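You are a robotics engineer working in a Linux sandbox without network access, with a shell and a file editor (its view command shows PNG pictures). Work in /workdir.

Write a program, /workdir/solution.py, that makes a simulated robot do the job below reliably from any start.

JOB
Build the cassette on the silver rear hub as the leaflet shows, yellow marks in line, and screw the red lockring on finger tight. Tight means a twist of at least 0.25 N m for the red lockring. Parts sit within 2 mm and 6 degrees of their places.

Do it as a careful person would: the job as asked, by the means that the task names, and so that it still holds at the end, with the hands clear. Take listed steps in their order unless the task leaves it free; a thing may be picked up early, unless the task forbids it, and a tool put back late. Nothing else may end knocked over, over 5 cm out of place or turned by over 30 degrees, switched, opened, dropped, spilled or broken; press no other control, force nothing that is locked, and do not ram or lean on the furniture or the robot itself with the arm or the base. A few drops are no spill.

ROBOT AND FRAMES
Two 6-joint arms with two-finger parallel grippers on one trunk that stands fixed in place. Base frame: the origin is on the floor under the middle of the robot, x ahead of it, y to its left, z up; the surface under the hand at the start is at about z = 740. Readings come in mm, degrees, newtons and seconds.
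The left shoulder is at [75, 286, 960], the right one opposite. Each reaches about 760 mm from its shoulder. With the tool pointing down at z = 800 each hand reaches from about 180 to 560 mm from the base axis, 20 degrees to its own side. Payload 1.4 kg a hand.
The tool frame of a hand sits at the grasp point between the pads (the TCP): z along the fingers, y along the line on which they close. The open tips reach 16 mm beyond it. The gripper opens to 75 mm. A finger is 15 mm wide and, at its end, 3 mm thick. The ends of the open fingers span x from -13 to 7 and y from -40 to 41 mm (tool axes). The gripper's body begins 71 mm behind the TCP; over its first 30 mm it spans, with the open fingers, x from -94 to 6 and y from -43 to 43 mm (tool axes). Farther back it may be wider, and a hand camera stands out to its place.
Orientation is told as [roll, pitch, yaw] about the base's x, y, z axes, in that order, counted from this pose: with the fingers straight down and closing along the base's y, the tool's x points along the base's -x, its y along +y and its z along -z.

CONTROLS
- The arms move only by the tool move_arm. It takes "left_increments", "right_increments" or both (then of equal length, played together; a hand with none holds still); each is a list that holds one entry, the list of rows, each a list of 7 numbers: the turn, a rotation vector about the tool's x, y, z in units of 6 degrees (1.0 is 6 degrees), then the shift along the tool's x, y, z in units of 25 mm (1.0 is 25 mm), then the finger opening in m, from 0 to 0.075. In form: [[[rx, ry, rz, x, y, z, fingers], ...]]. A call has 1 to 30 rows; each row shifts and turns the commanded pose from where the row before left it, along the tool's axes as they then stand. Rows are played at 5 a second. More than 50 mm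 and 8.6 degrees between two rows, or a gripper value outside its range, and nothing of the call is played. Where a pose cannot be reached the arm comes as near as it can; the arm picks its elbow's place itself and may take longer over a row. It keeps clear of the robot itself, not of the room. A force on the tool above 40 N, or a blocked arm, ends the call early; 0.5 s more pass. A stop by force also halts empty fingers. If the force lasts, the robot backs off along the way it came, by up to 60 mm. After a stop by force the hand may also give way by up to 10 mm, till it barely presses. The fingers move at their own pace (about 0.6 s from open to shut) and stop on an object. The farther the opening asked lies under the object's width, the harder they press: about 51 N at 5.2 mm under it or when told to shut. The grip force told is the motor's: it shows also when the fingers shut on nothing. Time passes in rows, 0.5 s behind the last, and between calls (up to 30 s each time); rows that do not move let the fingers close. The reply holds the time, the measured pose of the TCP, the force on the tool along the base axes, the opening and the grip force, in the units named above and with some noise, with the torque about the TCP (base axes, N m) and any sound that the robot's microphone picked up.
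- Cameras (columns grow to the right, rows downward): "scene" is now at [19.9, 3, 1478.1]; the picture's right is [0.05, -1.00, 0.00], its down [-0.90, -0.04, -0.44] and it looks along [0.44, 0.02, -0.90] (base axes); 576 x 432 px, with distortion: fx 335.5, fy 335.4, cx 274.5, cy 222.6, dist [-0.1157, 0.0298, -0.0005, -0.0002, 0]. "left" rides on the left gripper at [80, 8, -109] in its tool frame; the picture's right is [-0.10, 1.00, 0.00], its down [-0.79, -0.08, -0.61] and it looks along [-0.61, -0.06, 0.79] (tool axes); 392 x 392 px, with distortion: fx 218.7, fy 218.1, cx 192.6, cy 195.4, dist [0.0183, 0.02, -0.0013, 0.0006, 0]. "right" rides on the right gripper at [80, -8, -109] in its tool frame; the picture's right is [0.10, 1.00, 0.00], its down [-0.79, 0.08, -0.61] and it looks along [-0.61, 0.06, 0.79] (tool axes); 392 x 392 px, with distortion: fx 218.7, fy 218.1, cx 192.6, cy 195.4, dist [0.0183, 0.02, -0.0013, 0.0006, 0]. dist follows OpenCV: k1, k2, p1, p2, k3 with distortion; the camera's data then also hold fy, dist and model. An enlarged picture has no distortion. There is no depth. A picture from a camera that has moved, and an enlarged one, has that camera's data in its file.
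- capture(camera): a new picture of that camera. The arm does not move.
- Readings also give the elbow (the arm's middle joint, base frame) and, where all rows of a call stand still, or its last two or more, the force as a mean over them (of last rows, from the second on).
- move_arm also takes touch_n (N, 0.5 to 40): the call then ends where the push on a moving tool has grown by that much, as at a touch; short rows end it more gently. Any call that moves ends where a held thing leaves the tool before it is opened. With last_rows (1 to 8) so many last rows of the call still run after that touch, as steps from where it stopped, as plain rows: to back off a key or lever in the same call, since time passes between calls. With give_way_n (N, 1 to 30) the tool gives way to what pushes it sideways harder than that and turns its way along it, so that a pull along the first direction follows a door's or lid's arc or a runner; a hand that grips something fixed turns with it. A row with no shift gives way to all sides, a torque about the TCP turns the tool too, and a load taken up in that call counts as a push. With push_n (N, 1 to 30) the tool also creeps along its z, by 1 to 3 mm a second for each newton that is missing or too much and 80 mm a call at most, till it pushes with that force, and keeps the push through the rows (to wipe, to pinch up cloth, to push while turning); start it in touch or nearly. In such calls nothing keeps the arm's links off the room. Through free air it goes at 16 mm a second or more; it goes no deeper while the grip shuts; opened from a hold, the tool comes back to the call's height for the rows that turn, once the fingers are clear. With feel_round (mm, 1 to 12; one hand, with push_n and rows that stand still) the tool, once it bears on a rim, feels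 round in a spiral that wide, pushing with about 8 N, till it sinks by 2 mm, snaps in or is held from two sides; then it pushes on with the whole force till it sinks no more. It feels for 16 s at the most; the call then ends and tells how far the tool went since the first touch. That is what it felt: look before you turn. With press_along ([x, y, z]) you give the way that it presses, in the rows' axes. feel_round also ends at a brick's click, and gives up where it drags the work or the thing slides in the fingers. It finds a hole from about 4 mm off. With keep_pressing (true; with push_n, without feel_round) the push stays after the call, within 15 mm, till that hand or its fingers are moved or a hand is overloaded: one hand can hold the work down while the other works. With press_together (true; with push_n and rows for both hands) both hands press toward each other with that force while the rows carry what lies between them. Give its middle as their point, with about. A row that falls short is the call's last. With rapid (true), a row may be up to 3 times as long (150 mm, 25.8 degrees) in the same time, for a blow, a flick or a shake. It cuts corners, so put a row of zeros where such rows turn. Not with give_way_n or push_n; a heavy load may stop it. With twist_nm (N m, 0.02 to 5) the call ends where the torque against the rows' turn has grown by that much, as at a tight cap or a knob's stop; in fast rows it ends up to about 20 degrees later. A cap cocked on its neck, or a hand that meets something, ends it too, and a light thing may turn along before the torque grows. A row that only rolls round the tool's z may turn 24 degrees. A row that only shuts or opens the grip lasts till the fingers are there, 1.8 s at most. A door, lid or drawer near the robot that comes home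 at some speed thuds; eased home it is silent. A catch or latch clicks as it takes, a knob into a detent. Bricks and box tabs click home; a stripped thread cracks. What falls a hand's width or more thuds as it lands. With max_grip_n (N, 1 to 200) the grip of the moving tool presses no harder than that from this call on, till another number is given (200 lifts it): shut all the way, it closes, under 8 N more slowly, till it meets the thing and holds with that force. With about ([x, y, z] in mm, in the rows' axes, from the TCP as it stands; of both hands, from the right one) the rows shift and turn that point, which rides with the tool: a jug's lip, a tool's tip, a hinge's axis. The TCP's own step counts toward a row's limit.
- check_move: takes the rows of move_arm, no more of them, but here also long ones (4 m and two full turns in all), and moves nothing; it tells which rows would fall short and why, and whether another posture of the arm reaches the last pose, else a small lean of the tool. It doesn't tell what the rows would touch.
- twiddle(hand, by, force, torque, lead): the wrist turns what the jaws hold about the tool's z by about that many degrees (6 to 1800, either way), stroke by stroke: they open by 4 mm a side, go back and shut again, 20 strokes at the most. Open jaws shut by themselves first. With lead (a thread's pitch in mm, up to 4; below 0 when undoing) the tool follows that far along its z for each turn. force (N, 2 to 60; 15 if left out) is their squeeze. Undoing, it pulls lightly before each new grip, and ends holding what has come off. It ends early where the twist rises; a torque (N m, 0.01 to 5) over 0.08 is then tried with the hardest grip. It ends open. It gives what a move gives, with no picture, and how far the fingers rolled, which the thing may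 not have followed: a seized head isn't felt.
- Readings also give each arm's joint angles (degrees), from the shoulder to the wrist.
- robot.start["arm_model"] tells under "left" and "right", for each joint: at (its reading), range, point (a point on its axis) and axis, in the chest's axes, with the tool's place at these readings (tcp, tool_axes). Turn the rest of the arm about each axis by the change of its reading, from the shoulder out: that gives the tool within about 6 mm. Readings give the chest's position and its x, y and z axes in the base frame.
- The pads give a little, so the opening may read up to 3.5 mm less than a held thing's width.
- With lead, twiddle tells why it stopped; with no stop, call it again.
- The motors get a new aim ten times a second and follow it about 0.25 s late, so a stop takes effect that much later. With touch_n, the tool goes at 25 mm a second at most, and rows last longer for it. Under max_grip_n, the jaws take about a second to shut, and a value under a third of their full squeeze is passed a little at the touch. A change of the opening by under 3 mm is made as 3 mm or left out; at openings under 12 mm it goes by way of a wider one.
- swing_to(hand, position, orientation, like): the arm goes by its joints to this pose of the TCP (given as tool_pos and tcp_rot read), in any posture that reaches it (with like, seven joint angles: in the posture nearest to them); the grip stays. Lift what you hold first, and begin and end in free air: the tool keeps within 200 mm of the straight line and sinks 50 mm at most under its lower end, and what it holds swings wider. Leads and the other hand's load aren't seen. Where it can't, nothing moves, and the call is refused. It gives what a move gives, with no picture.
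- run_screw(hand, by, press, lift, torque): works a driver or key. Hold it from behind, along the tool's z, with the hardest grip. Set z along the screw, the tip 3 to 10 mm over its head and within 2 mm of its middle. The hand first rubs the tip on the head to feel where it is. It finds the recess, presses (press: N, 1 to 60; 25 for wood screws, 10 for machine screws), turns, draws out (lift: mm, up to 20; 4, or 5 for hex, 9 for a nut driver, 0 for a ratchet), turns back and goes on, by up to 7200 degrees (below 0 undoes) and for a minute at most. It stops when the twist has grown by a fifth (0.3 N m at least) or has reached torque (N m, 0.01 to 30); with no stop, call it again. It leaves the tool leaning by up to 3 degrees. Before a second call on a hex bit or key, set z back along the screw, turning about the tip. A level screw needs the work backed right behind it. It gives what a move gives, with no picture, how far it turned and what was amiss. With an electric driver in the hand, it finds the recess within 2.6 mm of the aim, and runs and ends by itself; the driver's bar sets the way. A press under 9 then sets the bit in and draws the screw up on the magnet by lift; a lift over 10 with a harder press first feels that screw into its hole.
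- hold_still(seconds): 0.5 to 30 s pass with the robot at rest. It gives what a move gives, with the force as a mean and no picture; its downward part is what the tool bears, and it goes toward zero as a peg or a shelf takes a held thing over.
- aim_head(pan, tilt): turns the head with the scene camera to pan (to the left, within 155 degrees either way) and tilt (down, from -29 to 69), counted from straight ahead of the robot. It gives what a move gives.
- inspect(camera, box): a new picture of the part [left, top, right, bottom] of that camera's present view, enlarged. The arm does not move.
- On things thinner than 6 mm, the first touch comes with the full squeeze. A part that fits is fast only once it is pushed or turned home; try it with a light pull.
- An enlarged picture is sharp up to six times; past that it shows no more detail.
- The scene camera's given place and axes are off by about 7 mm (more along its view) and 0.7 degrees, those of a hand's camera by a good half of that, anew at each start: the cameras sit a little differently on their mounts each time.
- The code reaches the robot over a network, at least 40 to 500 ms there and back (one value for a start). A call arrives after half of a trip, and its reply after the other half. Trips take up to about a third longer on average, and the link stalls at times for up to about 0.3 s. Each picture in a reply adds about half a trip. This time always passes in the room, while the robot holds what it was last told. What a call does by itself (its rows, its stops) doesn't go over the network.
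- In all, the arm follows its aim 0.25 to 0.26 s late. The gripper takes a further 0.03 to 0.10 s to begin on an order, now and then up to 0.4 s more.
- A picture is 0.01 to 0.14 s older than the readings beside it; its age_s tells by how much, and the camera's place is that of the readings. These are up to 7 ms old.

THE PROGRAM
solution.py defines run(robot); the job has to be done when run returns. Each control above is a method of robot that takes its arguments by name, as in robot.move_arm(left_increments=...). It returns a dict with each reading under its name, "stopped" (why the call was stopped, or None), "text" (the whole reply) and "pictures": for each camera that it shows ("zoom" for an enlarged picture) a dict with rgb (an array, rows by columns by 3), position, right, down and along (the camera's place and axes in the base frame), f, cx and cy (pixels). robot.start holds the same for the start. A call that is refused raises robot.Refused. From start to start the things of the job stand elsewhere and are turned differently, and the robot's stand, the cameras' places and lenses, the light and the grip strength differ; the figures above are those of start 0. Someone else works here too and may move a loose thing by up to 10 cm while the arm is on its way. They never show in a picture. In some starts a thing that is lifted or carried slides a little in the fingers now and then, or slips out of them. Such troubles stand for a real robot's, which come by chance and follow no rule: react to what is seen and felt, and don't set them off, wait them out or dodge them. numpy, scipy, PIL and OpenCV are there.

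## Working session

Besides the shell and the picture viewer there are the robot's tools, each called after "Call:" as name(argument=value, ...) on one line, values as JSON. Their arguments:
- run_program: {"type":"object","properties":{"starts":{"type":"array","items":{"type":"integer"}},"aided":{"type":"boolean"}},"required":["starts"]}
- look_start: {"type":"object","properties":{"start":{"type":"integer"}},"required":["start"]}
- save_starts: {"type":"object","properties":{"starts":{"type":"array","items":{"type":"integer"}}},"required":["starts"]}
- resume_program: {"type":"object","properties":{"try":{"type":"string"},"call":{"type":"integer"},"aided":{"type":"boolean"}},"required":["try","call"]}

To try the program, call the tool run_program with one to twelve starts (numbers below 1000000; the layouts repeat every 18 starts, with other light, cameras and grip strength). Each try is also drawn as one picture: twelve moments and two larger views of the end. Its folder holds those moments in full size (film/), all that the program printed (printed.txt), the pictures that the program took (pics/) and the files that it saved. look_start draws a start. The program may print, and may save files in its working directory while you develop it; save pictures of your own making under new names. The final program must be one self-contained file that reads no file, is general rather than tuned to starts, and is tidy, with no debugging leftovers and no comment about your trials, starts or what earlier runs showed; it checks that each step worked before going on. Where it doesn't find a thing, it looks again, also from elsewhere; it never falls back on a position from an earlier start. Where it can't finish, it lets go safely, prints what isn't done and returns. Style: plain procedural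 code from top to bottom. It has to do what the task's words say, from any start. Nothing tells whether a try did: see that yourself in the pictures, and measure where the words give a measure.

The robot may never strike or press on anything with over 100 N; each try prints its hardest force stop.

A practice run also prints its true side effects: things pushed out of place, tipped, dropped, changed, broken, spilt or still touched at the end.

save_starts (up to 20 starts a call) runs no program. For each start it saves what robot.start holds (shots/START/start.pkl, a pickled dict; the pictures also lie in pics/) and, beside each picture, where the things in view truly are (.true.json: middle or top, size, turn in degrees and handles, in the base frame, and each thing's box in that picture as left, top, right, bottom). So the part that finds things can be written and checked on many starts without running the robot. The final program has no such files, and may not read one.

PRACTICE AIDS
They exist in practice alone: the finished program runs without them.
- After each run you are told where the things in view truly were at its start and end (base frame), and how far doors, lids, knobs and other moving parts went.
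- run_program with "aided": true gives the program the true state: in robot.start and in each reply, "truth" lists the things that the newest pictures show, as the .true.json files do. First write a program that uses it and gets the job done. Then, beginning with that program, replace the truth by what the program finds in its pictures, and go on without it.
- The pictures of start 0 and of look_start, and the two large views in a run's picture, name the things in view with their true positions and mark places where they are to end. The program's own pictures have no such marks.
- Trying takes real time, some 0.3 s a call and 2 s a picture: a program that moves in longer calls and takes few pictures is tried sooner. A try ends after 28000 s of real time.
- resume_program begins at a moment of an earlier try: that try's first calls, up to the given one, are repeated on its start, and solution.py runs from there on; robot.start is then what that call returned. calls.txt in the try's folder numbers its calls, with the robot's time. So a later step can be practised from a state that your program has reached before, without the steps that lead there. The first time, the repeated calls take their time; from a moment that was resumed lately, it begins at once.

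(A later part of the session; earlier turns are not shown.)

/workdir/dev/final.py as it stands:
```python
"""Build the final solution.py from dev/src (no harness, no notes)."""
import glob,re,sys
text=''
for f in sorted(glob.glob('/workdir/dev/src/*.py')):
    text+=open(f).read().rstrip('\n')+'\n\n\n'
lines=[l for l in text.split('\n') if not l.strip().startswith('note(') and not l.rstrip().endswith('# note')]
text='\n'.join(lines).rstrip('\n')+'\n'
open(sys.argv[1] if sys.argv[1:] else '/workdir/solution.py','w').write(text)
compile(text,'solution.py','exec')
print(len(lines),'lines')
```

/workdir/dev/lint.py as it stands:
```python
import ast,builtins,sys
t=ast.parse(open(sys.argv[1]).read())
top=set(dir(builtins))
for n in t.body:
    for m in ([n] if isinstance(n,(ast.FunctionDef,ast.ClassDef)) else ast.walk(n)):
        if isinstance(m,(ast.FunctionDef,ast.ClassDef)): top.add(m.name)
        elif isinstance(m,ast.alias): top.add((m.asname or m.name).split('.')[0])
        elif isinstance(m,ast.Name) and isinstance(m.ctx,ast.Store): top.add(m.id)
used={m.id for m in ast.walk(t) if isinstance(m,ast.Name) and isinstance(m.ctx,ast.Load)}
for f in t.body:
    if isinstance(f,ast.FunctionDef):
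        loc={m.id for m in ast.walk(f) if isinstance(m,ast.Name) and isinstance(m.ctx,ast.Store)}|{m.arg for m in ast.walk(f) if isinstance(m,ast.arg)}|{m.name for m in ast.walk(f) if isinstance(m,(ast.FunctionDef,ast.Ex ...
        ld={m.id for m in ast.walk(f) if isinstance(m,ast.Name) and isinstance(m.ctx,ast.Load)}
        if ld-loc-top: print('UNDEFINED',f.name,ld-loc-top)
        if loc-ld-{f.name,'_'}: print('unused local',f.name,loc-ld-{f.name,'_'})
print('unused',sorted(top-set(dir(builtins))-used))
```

Call:
run_program(starts=[219,207,208,300], aided=true)

```text
start 219: the program ran to its end; ended at 1675 s after 934 calls; force stops 0; side effects: none; picture: runs/060_start219/film.png
truly, at the start (base frame, mm): twenty-eight-tooth sprocket middle [500.0, 420.0, 770.0], turned -78.0 degrees; black spacer ring middle [325.0, -30.0, 772.0], turned -90.0 degrees; twenty-four-tooth sprocket middle [505.0, 265.0, 770.0], turned -105.0 degrees; black spacer ring middle [325.0, -105.0, 772.0], turned -90.0 degrees; twenty-one-tooth sprocket middle [340.0, 430.0, 770.0], turned -70.0 degrees; black spacer ring middle [325.0, -180.0, 772.0], turned -90.0 degrees; nineteen-tooth sprocket middle [355.0, 305.0, 770.0], turned -98.0 degrees; black spacer ring middle [410.0, -30.0, 772.0], turned -90.0 degrees; seventeen-tooth sprocket middle [515.0, -45.0, 770.0], turned -76.0 degrees; black spacer ring middle [410.0, -105.0, 772.0], turned -90.0 degrees; fifteen-tooth sprocket middle [340.0, 195.0, 770.0], turned -108.0 degrees; black spacer ring middle [410.0, -180.0, 772.0], turned -90.0 degrees; thirteen-tooth sprocket middle [520.0, -240.0, 770.0], turned -81.0 degrees; eleven-tooth sprocket middle [520.0, -148.0, 771.0], turned -102.0 degrees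; red lockring middle [375.0, -255.0, 766.0], turned -90.0 degrees; cassette job board middle [425.0, 95.0, 756.0], turned -90.0 degrees
truly, at the end (base frame, mm): twenty-eight-tooth sprocket middle [486.0, 95.0, 848.0], turned -90.0 degrees; black spacer ring middle [486.0, 95.0, 855.0], turned -93.0 degrees; twenty-four-tooth sprocket middle [485.0, 95.0, 853.0], turned -91.0 degrees; twenty-one-tooth sprocket middle [486.0, 95.0, 857.0], turned -91.0 degrees; nineteen-tooth sprocket middle [486.0, 95.0, 862.0], turned -91.0 degrees; black spacer ring middle [486.0, 95.0, 850.0], turned -91.0 degrees; seventeen-tooth sprocket middle [486.0, 95.0, 867.0], turned -91.0 degrees; black spacer ring middle [486.0, 95.0, 860.0], turned -91.0 degrees; fifteen-tooth sprocket middle [486.0, 95.0, 871.0], turned -91.0 degrees; thirteen-tooth sprocket middle [486.0, 95.0, 876.0], turned -91.0 degrees; eleven-tooth sprocket middle [486.0, 95.0, 879.0], turned -91.0 degrees; red lockring middle [486.0, 95.0, 881.0], turned -154.0 degrees
Looking again, because the lockring can't be found.
The cassette is built and the lockring is tight.

start 207: the program ran to its end; ended at 1715 s after 847 calls; force stops 0; side effects: none; picture: runs/060_start207/film.png
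truly, at the start (base frame, mm): twenty-eight-tooth sprocket middle [550.0, 320.0, 770.0], turned -78.0 degrees; black spacer ring middle [375.0, -130.0, 772.0], turned -90.0 degrees; twenty-four-tooth sprocket middle [555.0, 165.0, 770.0], turned -105.0 degrees; black spacer ring middle [375.0, -205.0, 772.0], turned -90.0 degrees; twenty-one-tooth sprocket middle [390.0, 330.0, 770.0], turned -70.0 degrees; black spacer ring middle [375.0, -280.0, 772.0], turned -90.0 degrees; nineteen-tooth sprocket middle [405.0, 205.0, 770.0], turned -98.0 degrees; black spacer ring middle [460.0, -130.0, 772.0], turned -90.0 degrees; seventeen-tooth sprocket middle [565.0, -145.0, 770.0], turned -76.0 degrees; black spacer ring middle [460.0, -205.0, 772.0], turned -90.0 degrees; fifteen-tooth sprocket middle [390.0, 95.0, 770.0], turned -108.0 degrees; black spacer ring middle [460.0, -280.0, 772.0], turned -90.0 degrees; thirteen-tooth sprocket middle [570.0, -340.0, 770.0], turned -81.0 degrees; eleven-tooth sprocket middle [570.0, -248.0, 771.0], turned -102.0 degrees; red lockring middle [425.0, -355.0, 766.0], turned -90.0 degrees
truly, at the end (base frame, mm): twenty-eight-tooth sprocket middle [535.0, -4.0, 848.0], turned -90.0 degrees; twenty-four-tooth sprocket middle [535.0, -4.0, 853.0], turned -91.0 degrees; twenty-one-tooth sprocket middle [535.0, -4.0, 857.0], turned -91.0 degrees; black spacer ring middle [535.0, -5.0, 874.0], turned -90.0 degrees; nineteen-tooth sprocket middle [535.0, -4.0, 862.0], turned -91.0 degrees; seventeen-tooth sprocket middle [536.0, -4.0, 867.0], turned -91.0 degrees; fifteen-tooth sprocket middle [535.0, -4.0, 871.0], turned -91.0 degrees; thirteen-tooth sprocket middle [535.0, -4.0, 876.0], turned -91.0 degrees; eleven-tooth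 sprocket middle [535.0, -4.0, 879.0], turned -91.0 degrees; red lockring middle [535.0, -4.0, 881.0], turned -146.0 degrees
Looking again, because the lockring can't be found.
The cassette is built and the lockring is tight.

start 208: the program ran to its end; ended at 1890 s after 895 calls; force stops 0; side effects: none; picture: runs/060_start208/film.png
truly, at the start (base frame, mm): twenty-eight-tooth sprocket middle [550.0, 370.0, 770.0], turned -78.0 degrees; black spacer ring middle [375.0, -80.0, 772.0], turned -90.0 degrees; twenty-four-tooth sprocket middle [555.0, 215.0, 770.0], turned -105.0 degrees; black spacer ring middle [375.0, -155.0, 772.0], turned -90.0 degrees; twenty-one-tooth sprocket middle [390.0, 380.0, 770.0], turned -70.0 degrees; black spacer ring middle [375.0, -230.0, 772.0], turned -90.0 degrees; nineteen-tooth sprocket middle [405.0, 255.0, 770.0], turned -98.0 degrees; black spacer ring middle [460.0, -80.0, 772.0], turned -90.0 degrees; seventeen-tooth sprocket middle [565.0, -95.0, 770.0], turned -76.0 degrees; black spacer ring middle [460.0, -155.0, 772.0], turned -90.0 degrees; fifteen-tooth sprocket middle [390.0, 145.0, 770.0], turned -108.0 degrees; black spacer ring middle [460.0, -230.0, 772.0], turned -90.0 degrees; thirteen-tooth sprocket middle [570.0, -290.0, 770.0], turned -81.0 degrees; eleven-tooth sprocket middle [570.0, -198.0, 771.0], turned -102.0 degrees; red lockring middle [425.0, -305.0, 766.0], turned -90.0 degrees; cassette job board middle [475.0, 45.0, 756.0], turned -90.0 degrees
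truly, at the end (base frame, mm): twenty-eight-tooth sprocket middle [535.0, 45.0, 848.0], turned -90.0 degrees; black spacer ring middle [535.0, 45.0, 855.0], turned -89.0 degrees; twenty-four-tooth sprocket middle [535.0, 45.0, 853.0], turned -91.0 degrees; black spacer ring middle [535.0, 45.0, 864.0], turned -90.0 degrees; twenty-one-tooth sprocket middle [535.0, 45.0, 857.0], turned -91.0 degrees; black spacer ring middle [535.0, 45.0, 874.0], turned -89.0 degrees; nineteen-tooth sprocket middle [535.0, 45.0, 862.0], turned -91.0 degrees; black spacer ring middle [535.0, 45.0, 850.0], turned -89.0 degrees; seventeen-tooth sprocket middle [535.0, 45.0, 867.0], turned -91.0 degrees; black spacer ring middle [535.0, 45.0, 860.0], turned -91.0 degrees; fifteen-tooth sprocket middle [535.0, 45.0, 871.0], turned -91.0 degrees; black spacer ring middle [535.0, 45.0, 869.0], turned -87.0 degrees; thirteen-tooth sprocket middle [535.0, 45.0, 876.0], turned -91.0 degrees; eleven-tooth sprocket middle [535.0, 45.0, 879.0], turned -91.0 degrees; red lockring middle [535.0, 45.0, 881.0], turned -149.0 degrees
Looking again, because the spacer can't be found.
The cassette is built and the lockring is tight.

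start 300: the program ran to its end; ended at 1710 s after 888 calls; force stops 0; side effects: none; picture: runs/060_start300/film.png
truly, at the start (base frame, mm): twenty-eight-tooth sprocket middle [500.0, 220.0, 770.0], turned -78.0 degrees; black spacer ring middle [325.0, -230.0, 772.0], turned -90.0 degrees; twenty-four-tooth sprocket middle [505.0, 65.0, 770.0], turned -105.0 degrees; black spacer ring middle [325.0, -305.0, 772.0], turned -90.0 degrees; twenty-one-tooth sprocket middle [340.0, 230.0, 770.0], turned -70.0 degrees; black spacer ring middle [325.0, -380.0, 772.0], turned -90.0 degrees; nineteen-tooth sprocket middle [355.0, 105.0, 770.0], turned -98.0 degrees; black spacer ring middle [410.0, -230.0, 772.0], turned -90.0 degrees; seventeen-tooth sprocket middle [515.0, -245.0, 770.0], turned -76.0 degrees; black spacer ring middle [410.0, -305.0, 772.0], turned -90.0 degrees; fifteen-tooth sprocket middle [340.0, -5.0, 770.0], turned -108.0 degrees; black spacer ring middle [410.0, -380.0, 772.0], turned -90.0 degrees; thirteen-tooth sprocket middle [520.0, -440.0, 770.0], turned -81.0 degrees; eleven-tooth sprocket middle [520.0, -348.0, 771.0], turned -102.0 degrees; red lockring middle [375.0, -455.0, 766.0], turned -90.0 degrees; cassette job board middle [425.0, -105.0, 756.0], turned -90.0 degrees
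truly, at the end (base frame, mm): twenty-eight-tooth sprocket middle [484.0, -105.0, 848.0], turned -90.0 degrees; black spacer ring middle [485.0, -105.0, 855.0], turned -90.0 degrees; twenty-four-tooth sprocket middle [485.0, -105.0, 853.0], turned -91.0 degrees; twenty-one-tooth sprocket middle [485.0, -105.0, 857.0], turned -91.0 degrees; nineteen-tooth sprocket middle [485.0, -105.0, 862.0], turned -91.0 degrees; black spacer ring middle [485.0, -105.0, 850.0], turned -91.0 degrees; seventeen-tooth sprocket middle [484.0, -105.0, 867.0], turned -91.0 degrees; black spacer ring middle [485.0, -105.0, 860.0], turned -92.0 degrees; fifteen-tooth sprocket middle [484.0, -105.0, 871.0], turned -91.0 degrees; thirteen-tooth sprocket middle [485.0, -105.0, 876.0], turned -90.0 degrees; eleven-tooth sprocket middle [485.0, -105.0, 879.0], turned -91.0 degrees; red lockring middle [485.0, -105.0, 881.0], turned -155.0 degrees
Looking again, because the lockring can't be found.
The cassette is built and the lockring is tight.
```

```bash
cd /workdir && python3 dev/stat.py 060 | cut -c1-220; for r in runs/060_*; do echo $r; grep -h -E "STOPPED|stroke" $r/log.txt | tail -5 | cut -c1-220; done; python3 dev/final.py && python3 dev/lint.py solution.py; grep -n -E "note\(|DEV|\.info|truth" solution.py
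```

```text
tart207 hub scene 0.64#318 hub hand 0.52#219 sight 0.6#294 held 0.58#307 seated 0.68#287 ring 0.88#439
     
tart208 hub scene 0.67#345 hub hand 0.55#211 sight 0.51#38 held 0.49#46 seated 0.72#243 ring 0.65#483
     spacer#88f[-0.7 -0.3 1.9 3.1 1.5 0.1]
tart219 hub scene 0.67#393 hub hand 0.62#550 sight 0.59#36 held 0.59#123 seated 0.75#88 ring 0.87#487
     spacer#99f[-0.9 -0.6 2.9 -3.1 -0.2 -0.1]; SEAT 19#197 4.2 [-8.3 -3.1]
tart300 hub scene 0.57#210 hub hand 0.51#321 sight 0.72#135 held 0.57#34 seated 0.69#326 ring 0.82#456
     
runs/060_start207
[822 1648s] stroke 115 False 37.00 [-2.9 -2.8 -1.2] [ 8. -4.  8.]
[828 1669s] STOPPED stopped in row 21 (right hand): the torque grew by the amount asked; the commanded pose is now the measured one
[828 1669s] stroke 95 True 37.00 [2.2 2.9 2.4] [0. 5. 4.]
[842 1699s] STOPPED stopped in row 3 (right hand): the torque grew by the amount asked; the commanded pose is now the measured one
[842 1699s] stroke 5 True 37.00 [-1.9  0.1  0.6] [ 2.  2. -4.]
runs/060_start208
[866 1824s] stroke 25 False 9.30 [-1.9  2.  -1.3] [4. 0. 5.]
[878 1850s] STOPPED stopped in row 3 (left hand): the torque grew by the amount asked; the commanded pose is now the measured one
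[878 1850s] stroke 5 True 36.90 [-0.2  3.  -0.6] [13.  6. -1.]
[890 1874s] STOPPED stopped in row 4 (left hand): the torque grew by the amount asked; the commanded pose is now the measured one
[890 1874s] stroke 10 True 36.90 [-1.   2.3  0.5] [14. 10.  0.]
runs/060_start219
[907 1611s] stroke 125 False 37.20 [-5.8  3.   0.2] [  9. -33.  28.]
[921 1646s] STOPPED stopped in row 17 (left hand): the torque grew by the amount asked; the commanded pose is now the measured one
[921 1646s] stroke 75 True 37.20 [ 0.9 -0.4 -0.4] [-5. -1. -4.]
[929 1662s] STOPPED stopped in row 3 (left hand): the torque grew by the amount asked; the commanded pose is now the measured one
[929 1662s] stroke 5 True 37.60 [-0.5  0.9 -1. ] [ 6.  4. -8.]
runs/060_start300
[867 1657s] stroke 120 False 37.40 [-1.8 -1.6 -0.1] [-2. 12. 46.]
[873 1676s] STOPPED stopped in row 13 (right hand): the torque grew by the amount asked; the commanded pose is now the measured one
[873 1676s] stroke 55 True 37.10 [-0.2  0.4 -0.7] [-19. -12.  -3.]
[883 1695s] STOPPED stopped in row 3 (right hand): the torque grew by the amount asked; the commanded pose is now the measured one
[883 1695s] stroke 0 True 37.40 [ 0.6 -1.   0.2] [-1. 16.  1.]
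2258 lines
unused local finger_outline {'eye'}
unused local pick {None}
unused local come_to_fallen {None}
unused local take_fallen {None}
unused local retrieve {None}
unused ['run']
```

Call:
run_program(starts=[400,401,402,403,404,405,406,407,408,409,410,411])

```text
start 400: the program ran to its end; ended at 1663 s after 823 calls; force stops 0; side effects: none; picture: runs/061_start400/film.png
truly, at the start (base frame, mm): twenty-eight-tooth sprocket middle [450.0, 370.0, 770.0], turned -78.0 degrees; black spacer ring middle [275.0, -80.0, 772.0], turned -90.0 degrees; twenty-four-tooth sprocket middle [455.0, 215.0, 770.0], turned -105.0 degrees; black spacer ring middle [275.0, -155.0, 772.0], turned -90.0 degrees; twenty-one-tooth sprocket middle [290.0, 380.0, 770.0], turned -70.0 degrees; black spacer ring middle [275.0, -230.0, 772.0], turned -90.0 degrees; nineteen-tooth sprocket middle [305.0, 255.0, 770.0], turned -98.0 degrees; black spacer ring middle [360.0, -80.0, 772.0], turned -90.0 degrees; seventeen-tooth sprocket middle [465.0, -95.0, 770.0], turned -76.0 degrees; black spacer ring middle [360.0, -155.0, 772.0], turned -90.0 degrees; fifteen-tooth sprocket middle [290.0, 145.0, 770.0], turned -108.0 degrees; black spacer ring middle [360.0, -230.0, 772.0], turned -90.0 degrees; thirteen-tooth sprocket middle [470.0, -290.0, 770.0], turned -81.0 degrees; eleven-tooth sprocket middle [470.0, -198.0, 771.0], turned -102.0 degrees; red lockring middle [325.0, -305.0, 766.0], turned -90.0 degrees; silver rear hub middle [435.0, 45.0, 819.0], turned -90.0 degrees
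truly, at the end (base frame, mm): twenty-eight-tooth sprocket middle [436.0, 46.0, 848.0], turned -90.0 degrees; black spacer ring middle [435.0, 46.0, 855.0], turned -90.0 degrees; twenty-four-tooth sprocket middle [435.0, 46.0, 853.0], turned -91.0 degrees; black spacer ring middle [436.0, 46.0, 864.0], turned -90.0 degrees; twenty-one-tooth sprocket middle [435.0, 46.0, 857.0], turned -91.0 degrees; nineteen-tooth sprocket middle [435.0, 46.0, 862.0], turned -91.0 degrees; black spacer ring middle [436.0, 45.0, 850.0], turned -92.0 degrees; seventeen-tooth sprocket middle [435.0, 46.0, 867.0], turned -91.0 degrees; black spacer ring middle [435.0, 45.0, 860.0], turned -92.0 degrees; fifteen-tooth sprocket middle [435.0, 46.0, 871.0], turned -91.0 degrees; thirteen-tooth sprocket middle [435.0, 46.0, 876.0], turned -91.0 degrees; eleven-tooth sprocket middle [435.0, 46.0, 879.0], turned -91.0 degrees; red lockring middle [435.0, 46.0, 881.0], turned -116.0 degrees
The cassette is built and the lockring is tight.

start 401: the program ran to its end; ended at 2359 s after 1182 calls; force stops 0; side effects: none; picture: runs/061_start401/film.png
truly, at the start (base frame, mm): twenty-eight-tooth sprocket middle [450.0, 320.0, 770.0], turned -78.0 degrees; black spacer ring middle [275.0, -130.0, 772.0], turned -90.0 degrees; twenty-four-tooth sprocket middle [455.0, 165.0, 770.0], turned -105.0 degrees; black spacer ring middle [275.0, -205.0, 772.0], turned -90.0 degrees; twenty-one-tooth sprocket middle [290.0, 330.0, 770.0], turned -70.0 degrees; black spacer ring middle [275.0, -280.0, 772.0], turned -90.0 degrees; nineteen-tooth sprocket middle [305.0, 205.0, 770.0], turned -98.0 degrees; black spacer ring middle [360.0, -130.0, 772.0], turned -90.0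 degrees; seventeen-tooth sprocket middle [465.0, -145.0, 770.0], turned -76.0 degrees; black spacer ring middle [360.0, -205.0, 772.0], turned -90.0 degrees; fifteen-tooth sprocket middle [290.0, 95.0, 770.0], turned -108.0 degrees; black spacer ring middle [360.0, -280.0, 772.0], turned -90.0 degrees; thirteen-tooth sprocket middle [470.0, -340.0, 770.0], turned -81.0 degrees; eleven-tooth sprocket middle [470.0, -248.0, 771.0], turned -102.0 degrees; red lockring middle [325.0, -355.0, 766.0], turned -90.0 degrees; cassette job board middle [375.0, -5.0, 756.0], turned -90.0 degrees
truly, at the end (base frame, mm): twenty-eight-tooth sprocket middle [436.0, -5.0, 848.0], turned -90.0 degrees; black spacer ring middle [436.0, -5.0, 855.0], turned -91.0 degrees; twenty-four-tooth sprocket middle [436.0, -5.0, 853.0], turned -91.0 degrees; black spacer ring middle [436.0, -5.0, 864.0], turned -91.0 degrees; twenty-one-tooth sprocket middle [436.0, -5.0, 857.0], turned -91.0 degrees; nineteen-tooth sprocket middle [436.0, -5.0, 862.0], turned -91.0 degrees; black spacer ring middle [436.0, -4.0, 850.0], turned -91.0 degrees; seventeen-tooth sprocket middle [436.0, -5.0, 867.0], turned -91.0 degrees; black spacer ring middle [436.0, -5.0, 860.0], turned -91.0 degrees; fifteen-tooth sprocket middle [436.0, -5.0, 871.0], turned -91.0 degrees; black spacer ring middle [436.0, -5.0, 869.0], turned -92.0 degrees; thirteen-tooth sprocket middle [436.0, -5.0, 876.0], turned -91.0 degrees; eleven-tooth sprocket middle [436.0, -5.0, 879.0], turned -91.0 degrees; red lockring middle [436.0, -5.0, 881.0], turned -153.0 degrees
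Looking again, because the right arm was stopped in row 7 (right hand): the held thing left the tool; the commanded pose is now the measured one.
Looking again, because the spacer doesn't go onto the splines.
Looking again, because the spacer doesn't go onto the splines.
The cassette is built and the lockring is tight.

start 402: the program ran to its end; ended at 1495 s after 801 calls; force stops 0; side effects: none; picture: runs/061_start402/film.png
truly, at the start (base frame, mm): twenty-eight-tooth sprocket middle [550.0, 270.0, 770.0], turned -78.0 degrees; black spacer ring middle [375.0, -180.0, 772.0], turned -90.0 degrees; twenty-four-tooth sprocket middle [555.0, 115.0, 770.0], turned -105.0 degrees; black spacer ring middle [375.0, -255.0, 772.0], turned -90.0 degrees; twenty-one-tooth sprocket middle [390.0, 280.0, 770.0], turned -70.0 degrees; black spacer ring middle [375.0, -330.0, 772.0], turned -90.0 degrees; nineteen-tooth sprocket middle [405.0, 155.0, 770.0], turned -98.0 degrees; black spacer ring middle [460.0, -180.0, 772.0], turned -90.0 degrees; seventeen-tooth sprocket middle [565.0, -195.0, 770.0], turned -76.0 degrees; black spacer ring middle [460.0, -255.0, 772.0], turned -90.0 degrees; fifteen-tooth sprocket middle [390.0, 45.0, 770.0], turned -108.0 degrees; black spacer ring middle [460.0, -330.0, 772.0], turned -90.0 degrees; thirteen-tooth sprocket middle [570.0, -390.0, 770.0], turned -81.0 degrees; eleven-tooth sprocket middle [570.0, -298.0, 771.0], turned -102.0 degrees; red lockring middle [425.0, -405.0, 766.0], turned -90.0 degrees; cassette job board middle [475.0, -55.0, 756.0], turned -90.0 degrees
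truly, at the end (base frame, mm): twenty-eight-tooth sprocket middle [535.0, -55.0, 848.0], turned -90.0 degrees; black spacer ring middle [535.0, -55.0, 855.0], turned -89.0 degrees; twenty-four-tooth sprocket middle [535.0, -55.0, 853.0], turned -91.0 degrees; black spacer ring middle [535.0, -55.0, 864.0], turned -90.0 degrees; twenty-one-tooth sprocket middle [535.0, -55.0, 857.0], turned -91.0 degrees; black spacer ring middle [535.0, -55.0, 874.0], turned -90.0 degrees; nineteen-tooth sprocket middle [535.0, -55.0, 862.0], turned -91.0 degrees; black spacer ring middle [535.0, -55.0, 850.0], turned -90.0 degrees; seventeen-tooth sprocket middle [535.0, -55.0, 867.0], turned -91.0 degrees; black spacer ring middle [536.0, -55.0, 860.0], turned -91.0 degrees; fifteen-tooth sprocket middle [535.0, -55.0, 871.0], turned -91.0 degrees; black spacer ring middle [535.0, -55.0, 869.0], turned -91.0 degrees; thirteen-tooth sprocket middle [535.0, -55.0, 876.0], turned -91.0 degrees; eleven-tooth sprocket middle [535.0, -55.0, 879.0], turned -91.0 degrees; red lockring middle [535.0, -55.0, 881.0], turned -149.0 degrees
The cassette is built and the lockring is tight.

start 403: the program ran to its end; ended at 2038 s after 905 calls; force stops 0; side effects: none; picture: runs/061_start403/film.png
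truly, at the start (base frame, mm): twenty-eight-tooth sprocket middle [500.0, 270.0, 770.0], turned -78.0 degrees; black spacer ring middle [325.0, -180.0, 772.0], turned -90.0 degrees; twenty-four-tooth sprocket middle [505.0, 115.0, 770.0], turned -105.0 degrees; black spacer ring middle [325.0, -255.0, 772.0], turned -90.0 degrees; twenty-one-tooth sprocket middle [340.0, 280.0, 770.0], turned -70.0 degrees; black spacer ring middle [325.0, -330.0, 772.0], turned -90.0 degrees; nineteen-tooth sprocket middle [355.0, 155.0, 770.0], turned -98.0 degrees; black spacer ring middle [410.0, -180.0, 772.0], turned -90.0 degrees; seventeen-tooth sprocket middle [515.0, -195.0, 770.0], turned -76.0 degrees; black spacer ring middle [410.0, -255.0, 772.0], turned -90.0 degrees; fifteen-tooth sprocket middle [340.0, 45.0, 770.0], turned -108.0 degrees; black spacer ring middle [410.0, -330.0, 772.0], turned -90.0 degrees; thirteen-tooth sprocket middle [520.0, -390.0, 770.0], turned -81.0 degrees; eleven-tooth sprocket middle [520.0, -298.0, 771.0], turned -102.0 degrees; red lockring middle [375.0, -405.0, 766.0], turned -90.0 degrees; cassette job board middle [425.0, -55.0, 756.0], turned -90.0 degrees
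truly, at the end (base frame, mm): twenty-eight-tooth sprocket middle [485.0, -55.0, 848.0], turned -90.0 degrees; twenty-four-tooth sprocket middle [485.0, -55.0, 853.0], turned -91.0 degrees; twenty-one-tooth sprocket middle [485.0, -55.0, 857.0], turned -91.0 degrees; nineteen-tooth sprocket middle [485.0, -55.0, 862.0], turned -91.0 degrees; seventeen-tooth sprocket middle [485.0, -55.0, 867.0], turned -91.0 degrees; fifteen-tooth sprocket middle [485.0, -55.0, 871.0], turned -91.0 degrees; thirteen-tooth sprocket middle [485.0, -55.0, 876.0], turned -91.0 degrees; eleven-tooth sprocket middle [485.0, -55.0, 879.0], turned -91.0 degrees; red lockring middle [485.0, -55.0, 881.0], turned -142.0 degrees
The cassette is built and the lockring is tight.

start 404: the program ran to its end; ended at 1858 s after 1034 calls; force stops 0; side effects: none; picture: runs/061_start404/film.png
truly, at the start (base frame, mm): twenty-eight-tooth sprocket middle [550.0, 370.0, 770.0], turned -78.0 degrees; black spacer ring middle [375.0, -80.0, 772.0], turned -90.0 degrees; twenty-four-tooth sprocket middle [555.0, 215.0, 770.0], turned -105.0 degrees; black spacer ring middle [375.0, -155.0, 772.0], turned -90.0 degrees; twenty-one-tooth sprocket middle [390.0, 380.0, 770.0], turned -70.0 degrees; black spacer ring middle [375.0, -230.0, 772.0], turned -90.0 degrees; nineteen-tooth sprocket middle [405.0, 255.0, 770.0], turned -98.0 degrees; black spacer ring middle [460.0, -80.0, 772.0], turned -90.0 degrees; seventeen-tooth sprocket middle [565.0, -95.0, 770.0], turned -76.0 degrees; black spacer ring middle [460.0, -155.0, 772.0], turned -90.0 degrees; fifteen-tooth sprocket middle [390.0, 145.0, 770.0], turned -108.0 degrees; black spacer ring middle [460.0,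 -230.0, 772.0], turned -90.0 degrees; thirteen-tooth sprocket middle [570.0, -290.0, 770.0], turned -81.0 degrees; eleven-tooth sprocket middle [570.0, -198.0, 771.0], turned -102.0 degrees; red lockring middle [425.0, -305.0, 766.0], turned -90.0 degrees; cassette job board middle [475.0, 45.0, 756.0], turned -90.0 degrees
truly, at the end (base frame, mm): twenty-eight-tooth sprocket middle [535.0, 45.0, 848.0], turned -90.0 degrees; black spacer ring middle [535.0, 45.0, 855.0], turned -92.0 degrees; twenty-four-tooth sprocket middle [535.0, 45.0, 853.0], turned -91.0 degrees; black spacer ring middle [535.0, 45.0, 864.0], turned -91.0 degrees; twenty-one-tooth sprocket middle [535.0, 45.0, 857.0], turned -91.0 degrees; black spacer ring middle [535.0, 45.0, 874.0], turned -90.0 degrees; nineteen-tooth sprocket middle [535.0, 45.0, 862.0], turned -91.0 degrees; black spacer ring middle [535.0, 45.0, 850.0], turned -91.0 degrees; seventeen-tooth sprocket middle [535.0, 45.0, 867.0], turned -91.0 degrees; black spacer ring middle [535.0, 45.0, 860.0], turned -91.0 degrees; fifteen-tooth sprocket middle [535.0, 45.0, 871.0], turned -91.0 degrees; black spacer ring middle [535.0, 45.0, 869.0], turned -91.0 degrees; thirteen-tooth sprocket middle [535.0, 45.0, 876.0], turned -91.0 degrees; eleven-tooth sprocket middle [535.0, 45.0, 879.0], turned -91.0 degrees; red lockring middle [535.0, 45.0, 881.0], turned -146.0 degrees
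Looking again, because the right arm was stopped in row 6 (right hand): the held thing left the tool; the commanded pose is now the measured one.
Looking again, because the right arm was stopped in row 4 (right hand): the held thing left the tool; the commanded pose is now the measured one.
The cassette is built and the lockring is tight.

start 405: the program ran to its end; ended at 1658 s after 880 calls; force stops 0; side effects: none; picture: runs/061_start405/film.png
truly, at the start (base frame, mm): twenty-eight-tooth sprocket middle [550.0, 320.0, 770.0], turned -78.0 degrees; black spacer ring middle [375.0, -130.0, 772.0], turned -90.0 degrees; twenty-four-tooth sprocket middle [555.0, 165.0, 770.0], turned -105.0 degrees; black spacer ring middle [375.0, -205.0, 772.0], turned -90.0 degrees; twenty-one-tooth sprocket middle [390.0, 330.0, 770.0], turned -70.0 degrees; black spacer ring middle [375.0, -280.0, 772.0], turned -90.0 degrees; nineteen-tooth sprocket middle [405.0, 205.0, 770.0], turned -98.0 degrees; black spacer ring middle [460.0, -130.0, 772.0], turned -90.0 degrees; seventeen-tooth sprocket middle [565.0, -145.0, 770.0], turned -76.0 degrees; black spacer ring middle [460.0, -205.0, 772.0], turned -90.0 degrees; fifteen-tooth sprocket middle [390.0, 95.0, 770.0], turned -108.0 degrees; black spacer ring middle [460.0, -280.0, 772.0], turned -90.0 degrees; thirteen-tooth sprocket middle [570.0, -340.0, 770.0], turned -81.0 degrees; eleven-tooth sprocket middle [570.0, -248.0, 771.0], turned -102.0 degrees; red lockring middle [425.0, -355.0, 766.0], turned -90.0 degrees
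truly, at the end (base frame, mm): twenty-eight-tooth sprocket middle [535.0, -5.0, 848.0], turned -90.0 degrees; twenty-four-tooth sprocket middle [535.0, -5.0, 853.0], turned -91.0 degrees; twenty-one-tooth sprocket middle [535.0, -5.0, 857.0], turned -91.0 degrees; black spacer ring middle [536.0, -5.0, 874.0], turned -91.0 degrees; nineteen-tooth sprocket middle [535.0, -5.0, 862.0], turned -91.0 degrees; seventeen-tooth sprocket middle [536.0, -5.0, 867.0], turned -91.0 degrees; fifteen-tooth sprocket middle [535.0, -5.0, 871.0], turned -91.0 degrees; thirteen-tooth sprocket middle [535.0, -5.0, 876.0], turned -91.0 degrees; eleven-tooth sprocket middle [535.0, -5.0, 879.0], turned -91.0 degrees; red lockring middle [535.0, -5.0, 881.0], turned -144.0 degrees
Looking again, because the right hand's camera can't make out the hub.
The cassette is built and the lockring is tight.

start 406: the program ran to its end; ended at 1643 s after 863 calls; force stops 0; side effects: none; picture: runs/061_start406/film.png
truly, at the start (base frame, mm): twenty-eight-tooth sprocket middle [550.0, 370.0, 770.0], turned -78.0 degrees; black spacer ring middle [375.0, -80.0, 772.0], turned -90.0 degrees; twenty-four-tooth sprocket middle [555.0, 215.0, 770.0], turned -105.0 degrees; black spacer ring middle [375.0, -155.0, 772.0], turned -90.0 degrees; twenty-one-tooth sprocket middle [390.0, 380.0, 770.0], turned -70.0 degrees; black spacer ring middle [375.0, -230.0, 772.0], turned -90.0 degrees; nineteen-tooth sprocket middle [405.0, 255.0, 770.0], turned -98.0 degrees; black spacer ring middle [460.0, -80.0, 772.0], turned -90.0 degrees; seventeen-tooth sprocket middle [565.0, -95.0, 770.0], turned -76.0 degrees; black spacer ring middle [460.0, -155.0, 772.0], turned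 -90.0 degrees; fifteen-tooth sprocket middle [390.0, 145.0, 770.0], turned -108.0 degrees; black spacer ring middle [460.0, -230.0, 772.0], turned -90.0 degrees; thirteen-tooth sprocket middle [570.0, -290.0, 770.0], turned -81.0 degrees; eleven-tooth sprocket middle [570.0, -198.0, 771.0], turned -102.0 degrees; red lockring middle [425.0, -305.0, 766.0], turned -90.0 degrees; cassette job board middle [475.0, 45.0, 756.0], turned -90.0 degrees
truly, at the end (base frame, mm): twenty-eight-tooth sprocket middle [535.0, 45.0, 848.0], turned -90.0 degrees; black spacer ring middle [535.0, 45.0, 855.0], turned -89.0 degrees; twenty-four-tooth sprocket middle [535.0, 45.0, 853.0], turned -91.0 degrees; black spacer ring middle [535.0, 45.0, 864.0], turned -89.0 degrees; twenty-one-tooth sprocket middle [535.0, 45.0, 857.0], turned -91.0 degrees; black spacer ring middle [535.0, 45.0, 874.0], turned -89.0 degrees; nineteen-tooth sprocket middle [535.0, 45.0, 862.0], turned -91.0 degrees; black spacer ring middle [535.0, 45.0, 850.0], turned -89.0 degrees; seventeen-tooth sprocket middle [535.0, 45.0, 867.0], turned -91.0 degrees; black spacer ring middle [535.0, 45.0, 860.0], turned -90.0 degrees; fifteen-tooth sprocket middle [535.0, 45.0, 871.0], turned -91.0 degrees; black spacer ring middle [535.0, 45.0, 869.0], turned -90.0 degrees; thirteen-tooth sprocket middle [535.0, 45.0, 876.0], turned -91.0 degrees; eleven-tooth sprocket middle [535.0, 45.0, 879.0], turned -91.0 degrees; red lockring middle [535.0, 45.0, 881.0], turned -144.0 degrees
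The cassette is built and the lockring is tight.

start 407: the program ran to its end; ended at 1631 s after 792 calls; force stops 0; side effects: none; picture: runs/061_start407/film.png
truly, at the start (base frame, mm): twenty-eight-tooth sprocket middle [500.0, 270.0, 770.0], turned -78.0 degrees; black spacer ring middle [325.0, -180.0, 772.0], turned -90.0 degrees; twenty-four-tooth sprocket middle [505.0, 115.0, 770.0], turned -105.0 degrees; black spacer ring middle [325.0, -255.0, 772.0], turned -90.0 degrees; twenty-one-tooth sprocket middle [340.0, 280.0, 770.0], turned -70.0 degrees; black spacer ring middle [325.0, -330.0, 772.0], turned -90.0 degrees; nineteen-tooth sprocket middle [355.0, 155.0, 770.0], turned -98.0 degrees; black spacer ring middle [410.0, -180.0, 772.0], turned -90.0 degrees; seventeen-tooth sprocket middle [515.0, -195.0, 770.0], turned -76.0 degrees; black spacer ring middle [410.0, -255.0, 772.0], turned -90.0 degrees; fifteen-tooth sprocket middle [340.0, 45.0, 770.0], turned -108.0 degrees; black spacer ring middle [410.0, -330.0, 772.0], turned -90.0 degrees; thirteen-tooth sprocket middle [520.0, -390.0, 770.0], turned -81.0 degrees; eleven-tooth sprocket middle [520.0, -298.0, 771.0], turned -102.0 degrees; red lockring middle [375.0, -405.0, 766.0], turned -90.0 degrees; cassette job board middle [425.0, -55.0, 756.0], turned -90.0 degrees
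truly, at the end (base frame, mm): twenty-eight-tooth sprocket middle [486.0, -54.0, 848.0], turned -90.0 degrees; black spacer ring middle [486.0, -55.0, 855.0], turned -89.0 degrees; twenty-four-tooth sprocket middle [485.0, -55.0, 853.0], turned -91.0 degrees; black spacer ring middle [485.0, -55.0, 864.0], turned -90.0 degrees; twenty-one-tooth sprocket middle [485.0, -55.0, 857.0], turned -91.0 degrees; black spacer ring middle [485.0, -55.0, 874.0], turned -89.0 degrees; nineteen-tooth sprocket middle [485.0, -55.0, 862.0], turned -91.0 degrees; black spacer ring middle [485.0, -55.0, 850.0], turned -87.0 degrees; seventeen-tooth sprocket middle [485.0, -55.0, 867.0], turned -91.0 degrees; black spacer ring middle [486.0, -55.0, 860.0], turned -90.0 degrees; fifteen-tooth sprocket middle [485.0, -55.0, 871.0], turned -91.0 degrees; black spacer ring middle [485.0, -55.0, 869.0], turned -90.0 degrees; thirteen-tooth sprocket middle [485.0, -55.0, 876.0], turned -91.0 degrees; eleven-tooth sprocket middle [485.0, -55.0, 879.0], turned -91.0 degrees; red lockring middle [485.0, -55.0, 881.0], turned -155.0 degrees
The cassette is built and the lockring is tight.

start 408: the program ran to its end; ended at 1589 s after 815 calls; force stops 0; side effects: none; picture: runs/061_start408/film.png
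truly, at the start (base frame, mm): twenty-eight-tooth sprocket middle [500.0, 220.0, 770.0], turned -78.0 degrees; black spacer ring middle [325.0, -230.0, 772.0], turned -90.0 degrees; twenty-four-tooth sprocket middle [505.0, 65.0, 770.0], turned -105.0 degrees; black spacer ring middle [325.0, -305.0, 772.0], turned -90.0 degrees; twenty-one-tooth sprocket middle [340.0, 230.0, 770.0], turned -70.0 degrees; black spacer ring middle [325.0, -380.0, 772.0], turned -90.0 degrees; nineteen-tooth sprocket middle [355.0, 105.0, 770.0], turned -98.0 degrees; black spacer ring middle [410.0, -230.0, 772.0], turned -90.0 degrees; seventeen-tooth sprocket middle [515.0, -245.0, 770.0], turned -76.0 degrees; black spacer ring middle [410.0, -305.0, 772.0], turned -90.0 degrees; fifteen-tooth sprocket middle [340.0, -5.0, 770.0], turned -108.0 degrees; black spacer ring middle [410.0, -380.0, 772.0], turned -90.0 degrees; thirteen-tooth sprocket middle [520.0, -440.0, 770.0], turned -81.0 degrees; eleven-tooth sprocket middle [520.0, -348.0, 771.0], turned -102.0 degrees; red lockring middle [375.0, -455.0, 766.0], turned -90.0 degrees; cassette job board middle [425.0, -105.0, 756.0], turned -90.0 degrees
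truly, at the end (base frame, mm): twenty-eight-tooth sprocket middle [484.0, -105.0, 848.0], turned -90.0 degrees; black spacer ring middle [484.0, -105.0, 855.0], turned -89.0 degrees; twenty-four-tooth sprocket middle [484.0, -105.0, 853.0], turned -91.0 degrees; twenty-one-tooth sprocket middle [485.0, -105.0, 857.0], turned -91.0 degrees; nineteen-tooth sprocket middle [485.0, -105.0, 862.0], turned -91.0 degrees; black spacer ring middle [484.0, -105.0, 850.0], turned -91.0 degrees; seventeen-tooth sprocket middle [485.0, -105.0, 867.0], turned -91.0 degrees; black spacer ring middle [485.0, -105.0, 860.0], turned -93.0 degrees; fifteen-tooth sprocket middle [485.0, -105.0, 871.0], turned -91.0 degrees; thirteen-tooth sprocket middle [485.0, -105.0, 876.0], turned -91.0 degrees; eleven-tooth sprocket middle [485.0, -105.0, 879.0], turned -91.0 degrees; red lockring middle [485.0, -105.0, 881.0], turned -157.0 degrees
The cassette is built and the lockring is tight.

start 409: the program ran to its end; ended at 1808 s after 805 calls; force stops 0; side effects: none; picture: runs/061_start409/film.png
truly, at the start (base frame, mm): twenty-eight-tooth sprocket middle [450.0, 420.0, 770.0], turned -78.0 degrees; black spacer ring middle [275.0, -30.0, 772.0], turned -90.0 degrees; twenty-four-tooth sprocket middle [455.0, 265.0, 770.0], turned -105.0 degrees; black spacer ring middle [275.0, -105.0, 772.0], turned -90.0 degrees; twenty-one-tooth sprocket middle [290.0, 430.0, 770.0], turned -70.0 degrees; black spacer ring middle [275.0, -180.0, 772.0], turned -90.0 degrees; nineteen-tooth sprocket middle [305.0, 305.0, 770.0], turned -98.0 degrees; black spacer ring middle [360.0, -30.0, 772.0], turned -90.0 degrees; seventeen-tooth sprocket middle [465.0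, -45.0, 770.0], turned -76.0 degrees; black spacer ring middle [360.0, -105.0, 772.0], turned -90.0 degrees; fifteen-tooth sprocket middle [290.0, 195.0, 770.0], turned -108.0 degrees; black spacer ring middle [360.0, -180.0, 772.0], turned -90.0 degrees; thirteen-tooth sprocket middle [470.0, -240.0, 770.0], turned -81.0 degrees; eleven-tooth sprocket middle [470.0, -148.0, 771.0], turned -102.0 degrees; red lockring middle [325.0, -255.0, 766.0], turned -90.0 degrees; silver rear hub middle [435.0, 95.0, 819.0], turned -90.0 degrees
truly, at the end (base frame, mm): twenty-eight-tooth sprocket middle [436.0, 96.0, 848.0], turned -90.0 degrees; black spacer ring middle [436.0, 96.0, 855.0], turned -90.0 degrees; twenty-four-tooth sprocket middle [436.0, 96.0, 853.0], turned -90.0 degrees; twenty-one-tooth sprocket middle [436.0, 96.0, 857.0], turned -91.0 degrees; nineteen-tooth sprocket middle [436.0, 96.0, 862.0], turned -90.0 degrees; black spacer ring middle [436.0, 96.0, 850.0], turned -92.0 degrees; seventeen-tooth sprocket middle [436.0, 96.0, 867.0], turned -90.0 degrees; black spacer ring middle [436.0, 96.0, 860.0], turned -91.0 degrees; fifteen-tooth sprocket middle [436.0, 96.0, 872.0], turned -90.0 degrees; thirteen-tooth sprocket middle [436.0, 96.0, 876.0], turned -90.0 degrees; eleven-tooth sprocket middle [436.0, 96.0, 880.0], turned -90.0 degrees; red lockring middle [436.0, 96.0, 881.0], turned -88.0 degrees
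The cassette is built and the lockring is tight.

start 410: the program ran to its end; ended at 1721 s after 864 calls; force stops 0; side effects: none; picture: runs/061_start410/film.png
truly, at the start (base frame, mm): twenty-eight-tooth sprocket middle [550.0, 270.0, 770.0], turned -78.0 degrees; black spacer ring middle [375.0, -180.0, 772.0], turned -90.0 degrees; twenty-four-tooth sprocket middle [555.0, 115.0, 770.0], turned -105.0 degrees; black spacer ring middle [375.0, -255.0, 772.0], turned -90.0 degrees; twenty-one-tooth sprocket middle [390.0, 280.0, 770.0], turned -70.0 degrees; black spacer ring middle [375.0, -330.0, 772.0], turned -90.0 degrees; nineteen-tooth sprocket middle [405.0, 155.0, 770.0], turned -98.0 degrees; black spacer ring middle [460.0, -180.0, 772.0], turned -90.0 degrees; seventeen-tooth sprocket middle [565.0, -195.0, 770.0], turned -76.0 degrees; black spacer ring middle [460.0, -255.0, 772.0], turned -90.0 degrees; fifteen-tooth sprocket middle [390.0, 45.0, 770.0], turned -108.0 degrees; black spacer ring middle [460.0, -330.0, 772.0], turned -90.0 degrees; thirteen-tooth sprocket middle [570.0, -390.0, 770.0], turned -81.0 degrees; eleven-tooth sprocket middle [570.0, -298.0, 771.0], turned -102.0 degrees; red lockring middle [425.0, -405.0, 766.0], turned -90.0 degrees
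truly, at the end (base frame, mm): twenty-eight-tooth sprocket middle [535.0, -55.0, 848.0], turned -91.0 degrees; twenty-four-tooth sprocket middle [535.0, -55.0, 853.0], turned -91.0 degrees; twenty-one-tooth sprocket middle [535.0, -55.0, 857.0], turned -91.0 degrees; black spacer ring middle [535.0, -55.0, 874.0], turned -90.0 degrees; nineteen-tooth sprocket middle [535.0, -55.0, 862.0], turned -91.0 degrees; seventeen-tooth sprocket middle [535.0, -55.0, 867.0], turned -91.0 degrees; fifteen-tooth sprocket middle [535.0, -55.0, 871.0], turned -91.0 degrees; thirteen-tooth sprocket middle [535.0, -55.0, 876.0], turned -91.0 degrees; eleven-tooth sprocket middle [535.0, -55.0, 879.0], turned -91.0 degrees; red lockring middle [535.0, -55.0, 881.0], turned -140.0 degrees
The cassette is built and the lockring is tight.

start 411: the program ran to its end; ended at 1654 s after 805 calls; force stops 0; side effects: none; picture: runs/061_start411/film.png
truly, at the start (base frame, mm): twenty-eight-tooth sprocket middle [450.0, 270.0, 770.0], turned -78.0 degrees; black spacer ring middle [275.0, -180.0, 772.0], turned -90.0 degrees; twenty-four-tooth sprocket middle [455.0, 115.0, 770.0], turned -105.0 degrees; black spacer ring middle [275.0, -255.0, 772.0], turned -90.0 degrees; twenty-one-tooth sprocket middle [290.0, 280.0, 770.0], turned -70.0 degrees; black spacer ring middle [275.0, -330.0, 772.0], turned -90.0 degrees; nineteen-tooth sprocket middle [305.0, 155.0, 770.0], turned -98.0 degrees; black spacer ring middle [360.0, -180.0, 772.0], turned -90.0 degrees; seventeen-tooth sprocket middle [465.0, -195.0, 770.0], turned -76.0 degrees; black spacer ring middle [360.0, -255.0, 772.0], turned -90.0 degrees; fifteen-tooth sprocket middle [290.0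, 45.0, 770.0], turned -108.0 degrees; black spacer ring middle [360.0, -330.0, 772.0], turned -90.0 degrees; thirteen-tooth sprocket middle [470.0, -390.0, 770.0], turned -81.0 degrees; eleven-tooth sprocket middle [470.0, -298.0, 771.0], turned -102.0 degrees; red lockring middle [325.0, -405.0, 766.0], turned -90.0 degrees; cassette job board middle [375.0, -55.0, 756.0], turned -90.0 degrees
truly, at the end (base frame, mm): twenty-eight-tooth sprocket middle [435.0, -55.0, 848.0], turned -90.0 degrees; black spacer ring middle [434.0, -54.0, 855.0], turned -92.0 degrees; twenty-four-tooth sprocket middle [435.0, -55.0, 853.0], turned -90.0 degrees; black spacer ring middle [435.0, -55.0, 864.0], turned -92.0 degrees; twenty-one-tooth sprocket middle [435.0, -55.0, 857.0], turned -91.0 degrees; nineteen-tooth sprocket middle [435.0, -55.0, 862.0], turned -91.0 degrees; black spacer ring middle [435.0, -55.0, 850.0], turned -89.0 degrees; seventeen-tooth sprocket middle [435.0, -55.0, 867.0], turned -91.0 degrees; black spacer ring middle [435.0, -55.0, 860.0], turned -89.0 degrees; fifteen-tooth sprocket middle [435.0, -55.0, 871.0], turned -91.0 degrees; black spacer ring middle [435.0, -55.0, 869.0], turned -90.0 degrees; thirteen-tooth sprocket middle [435.0, -55.0, 876.0], turned -91.0 degrees; eleven-tooth sprocket middle [435.0, -55.0, 879.0], turned -91.0 degrees; red lockring middle [435.0, -55.0, 881.0], turned -147.0 degrees
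The cassette is built and the lockring is tight.
```

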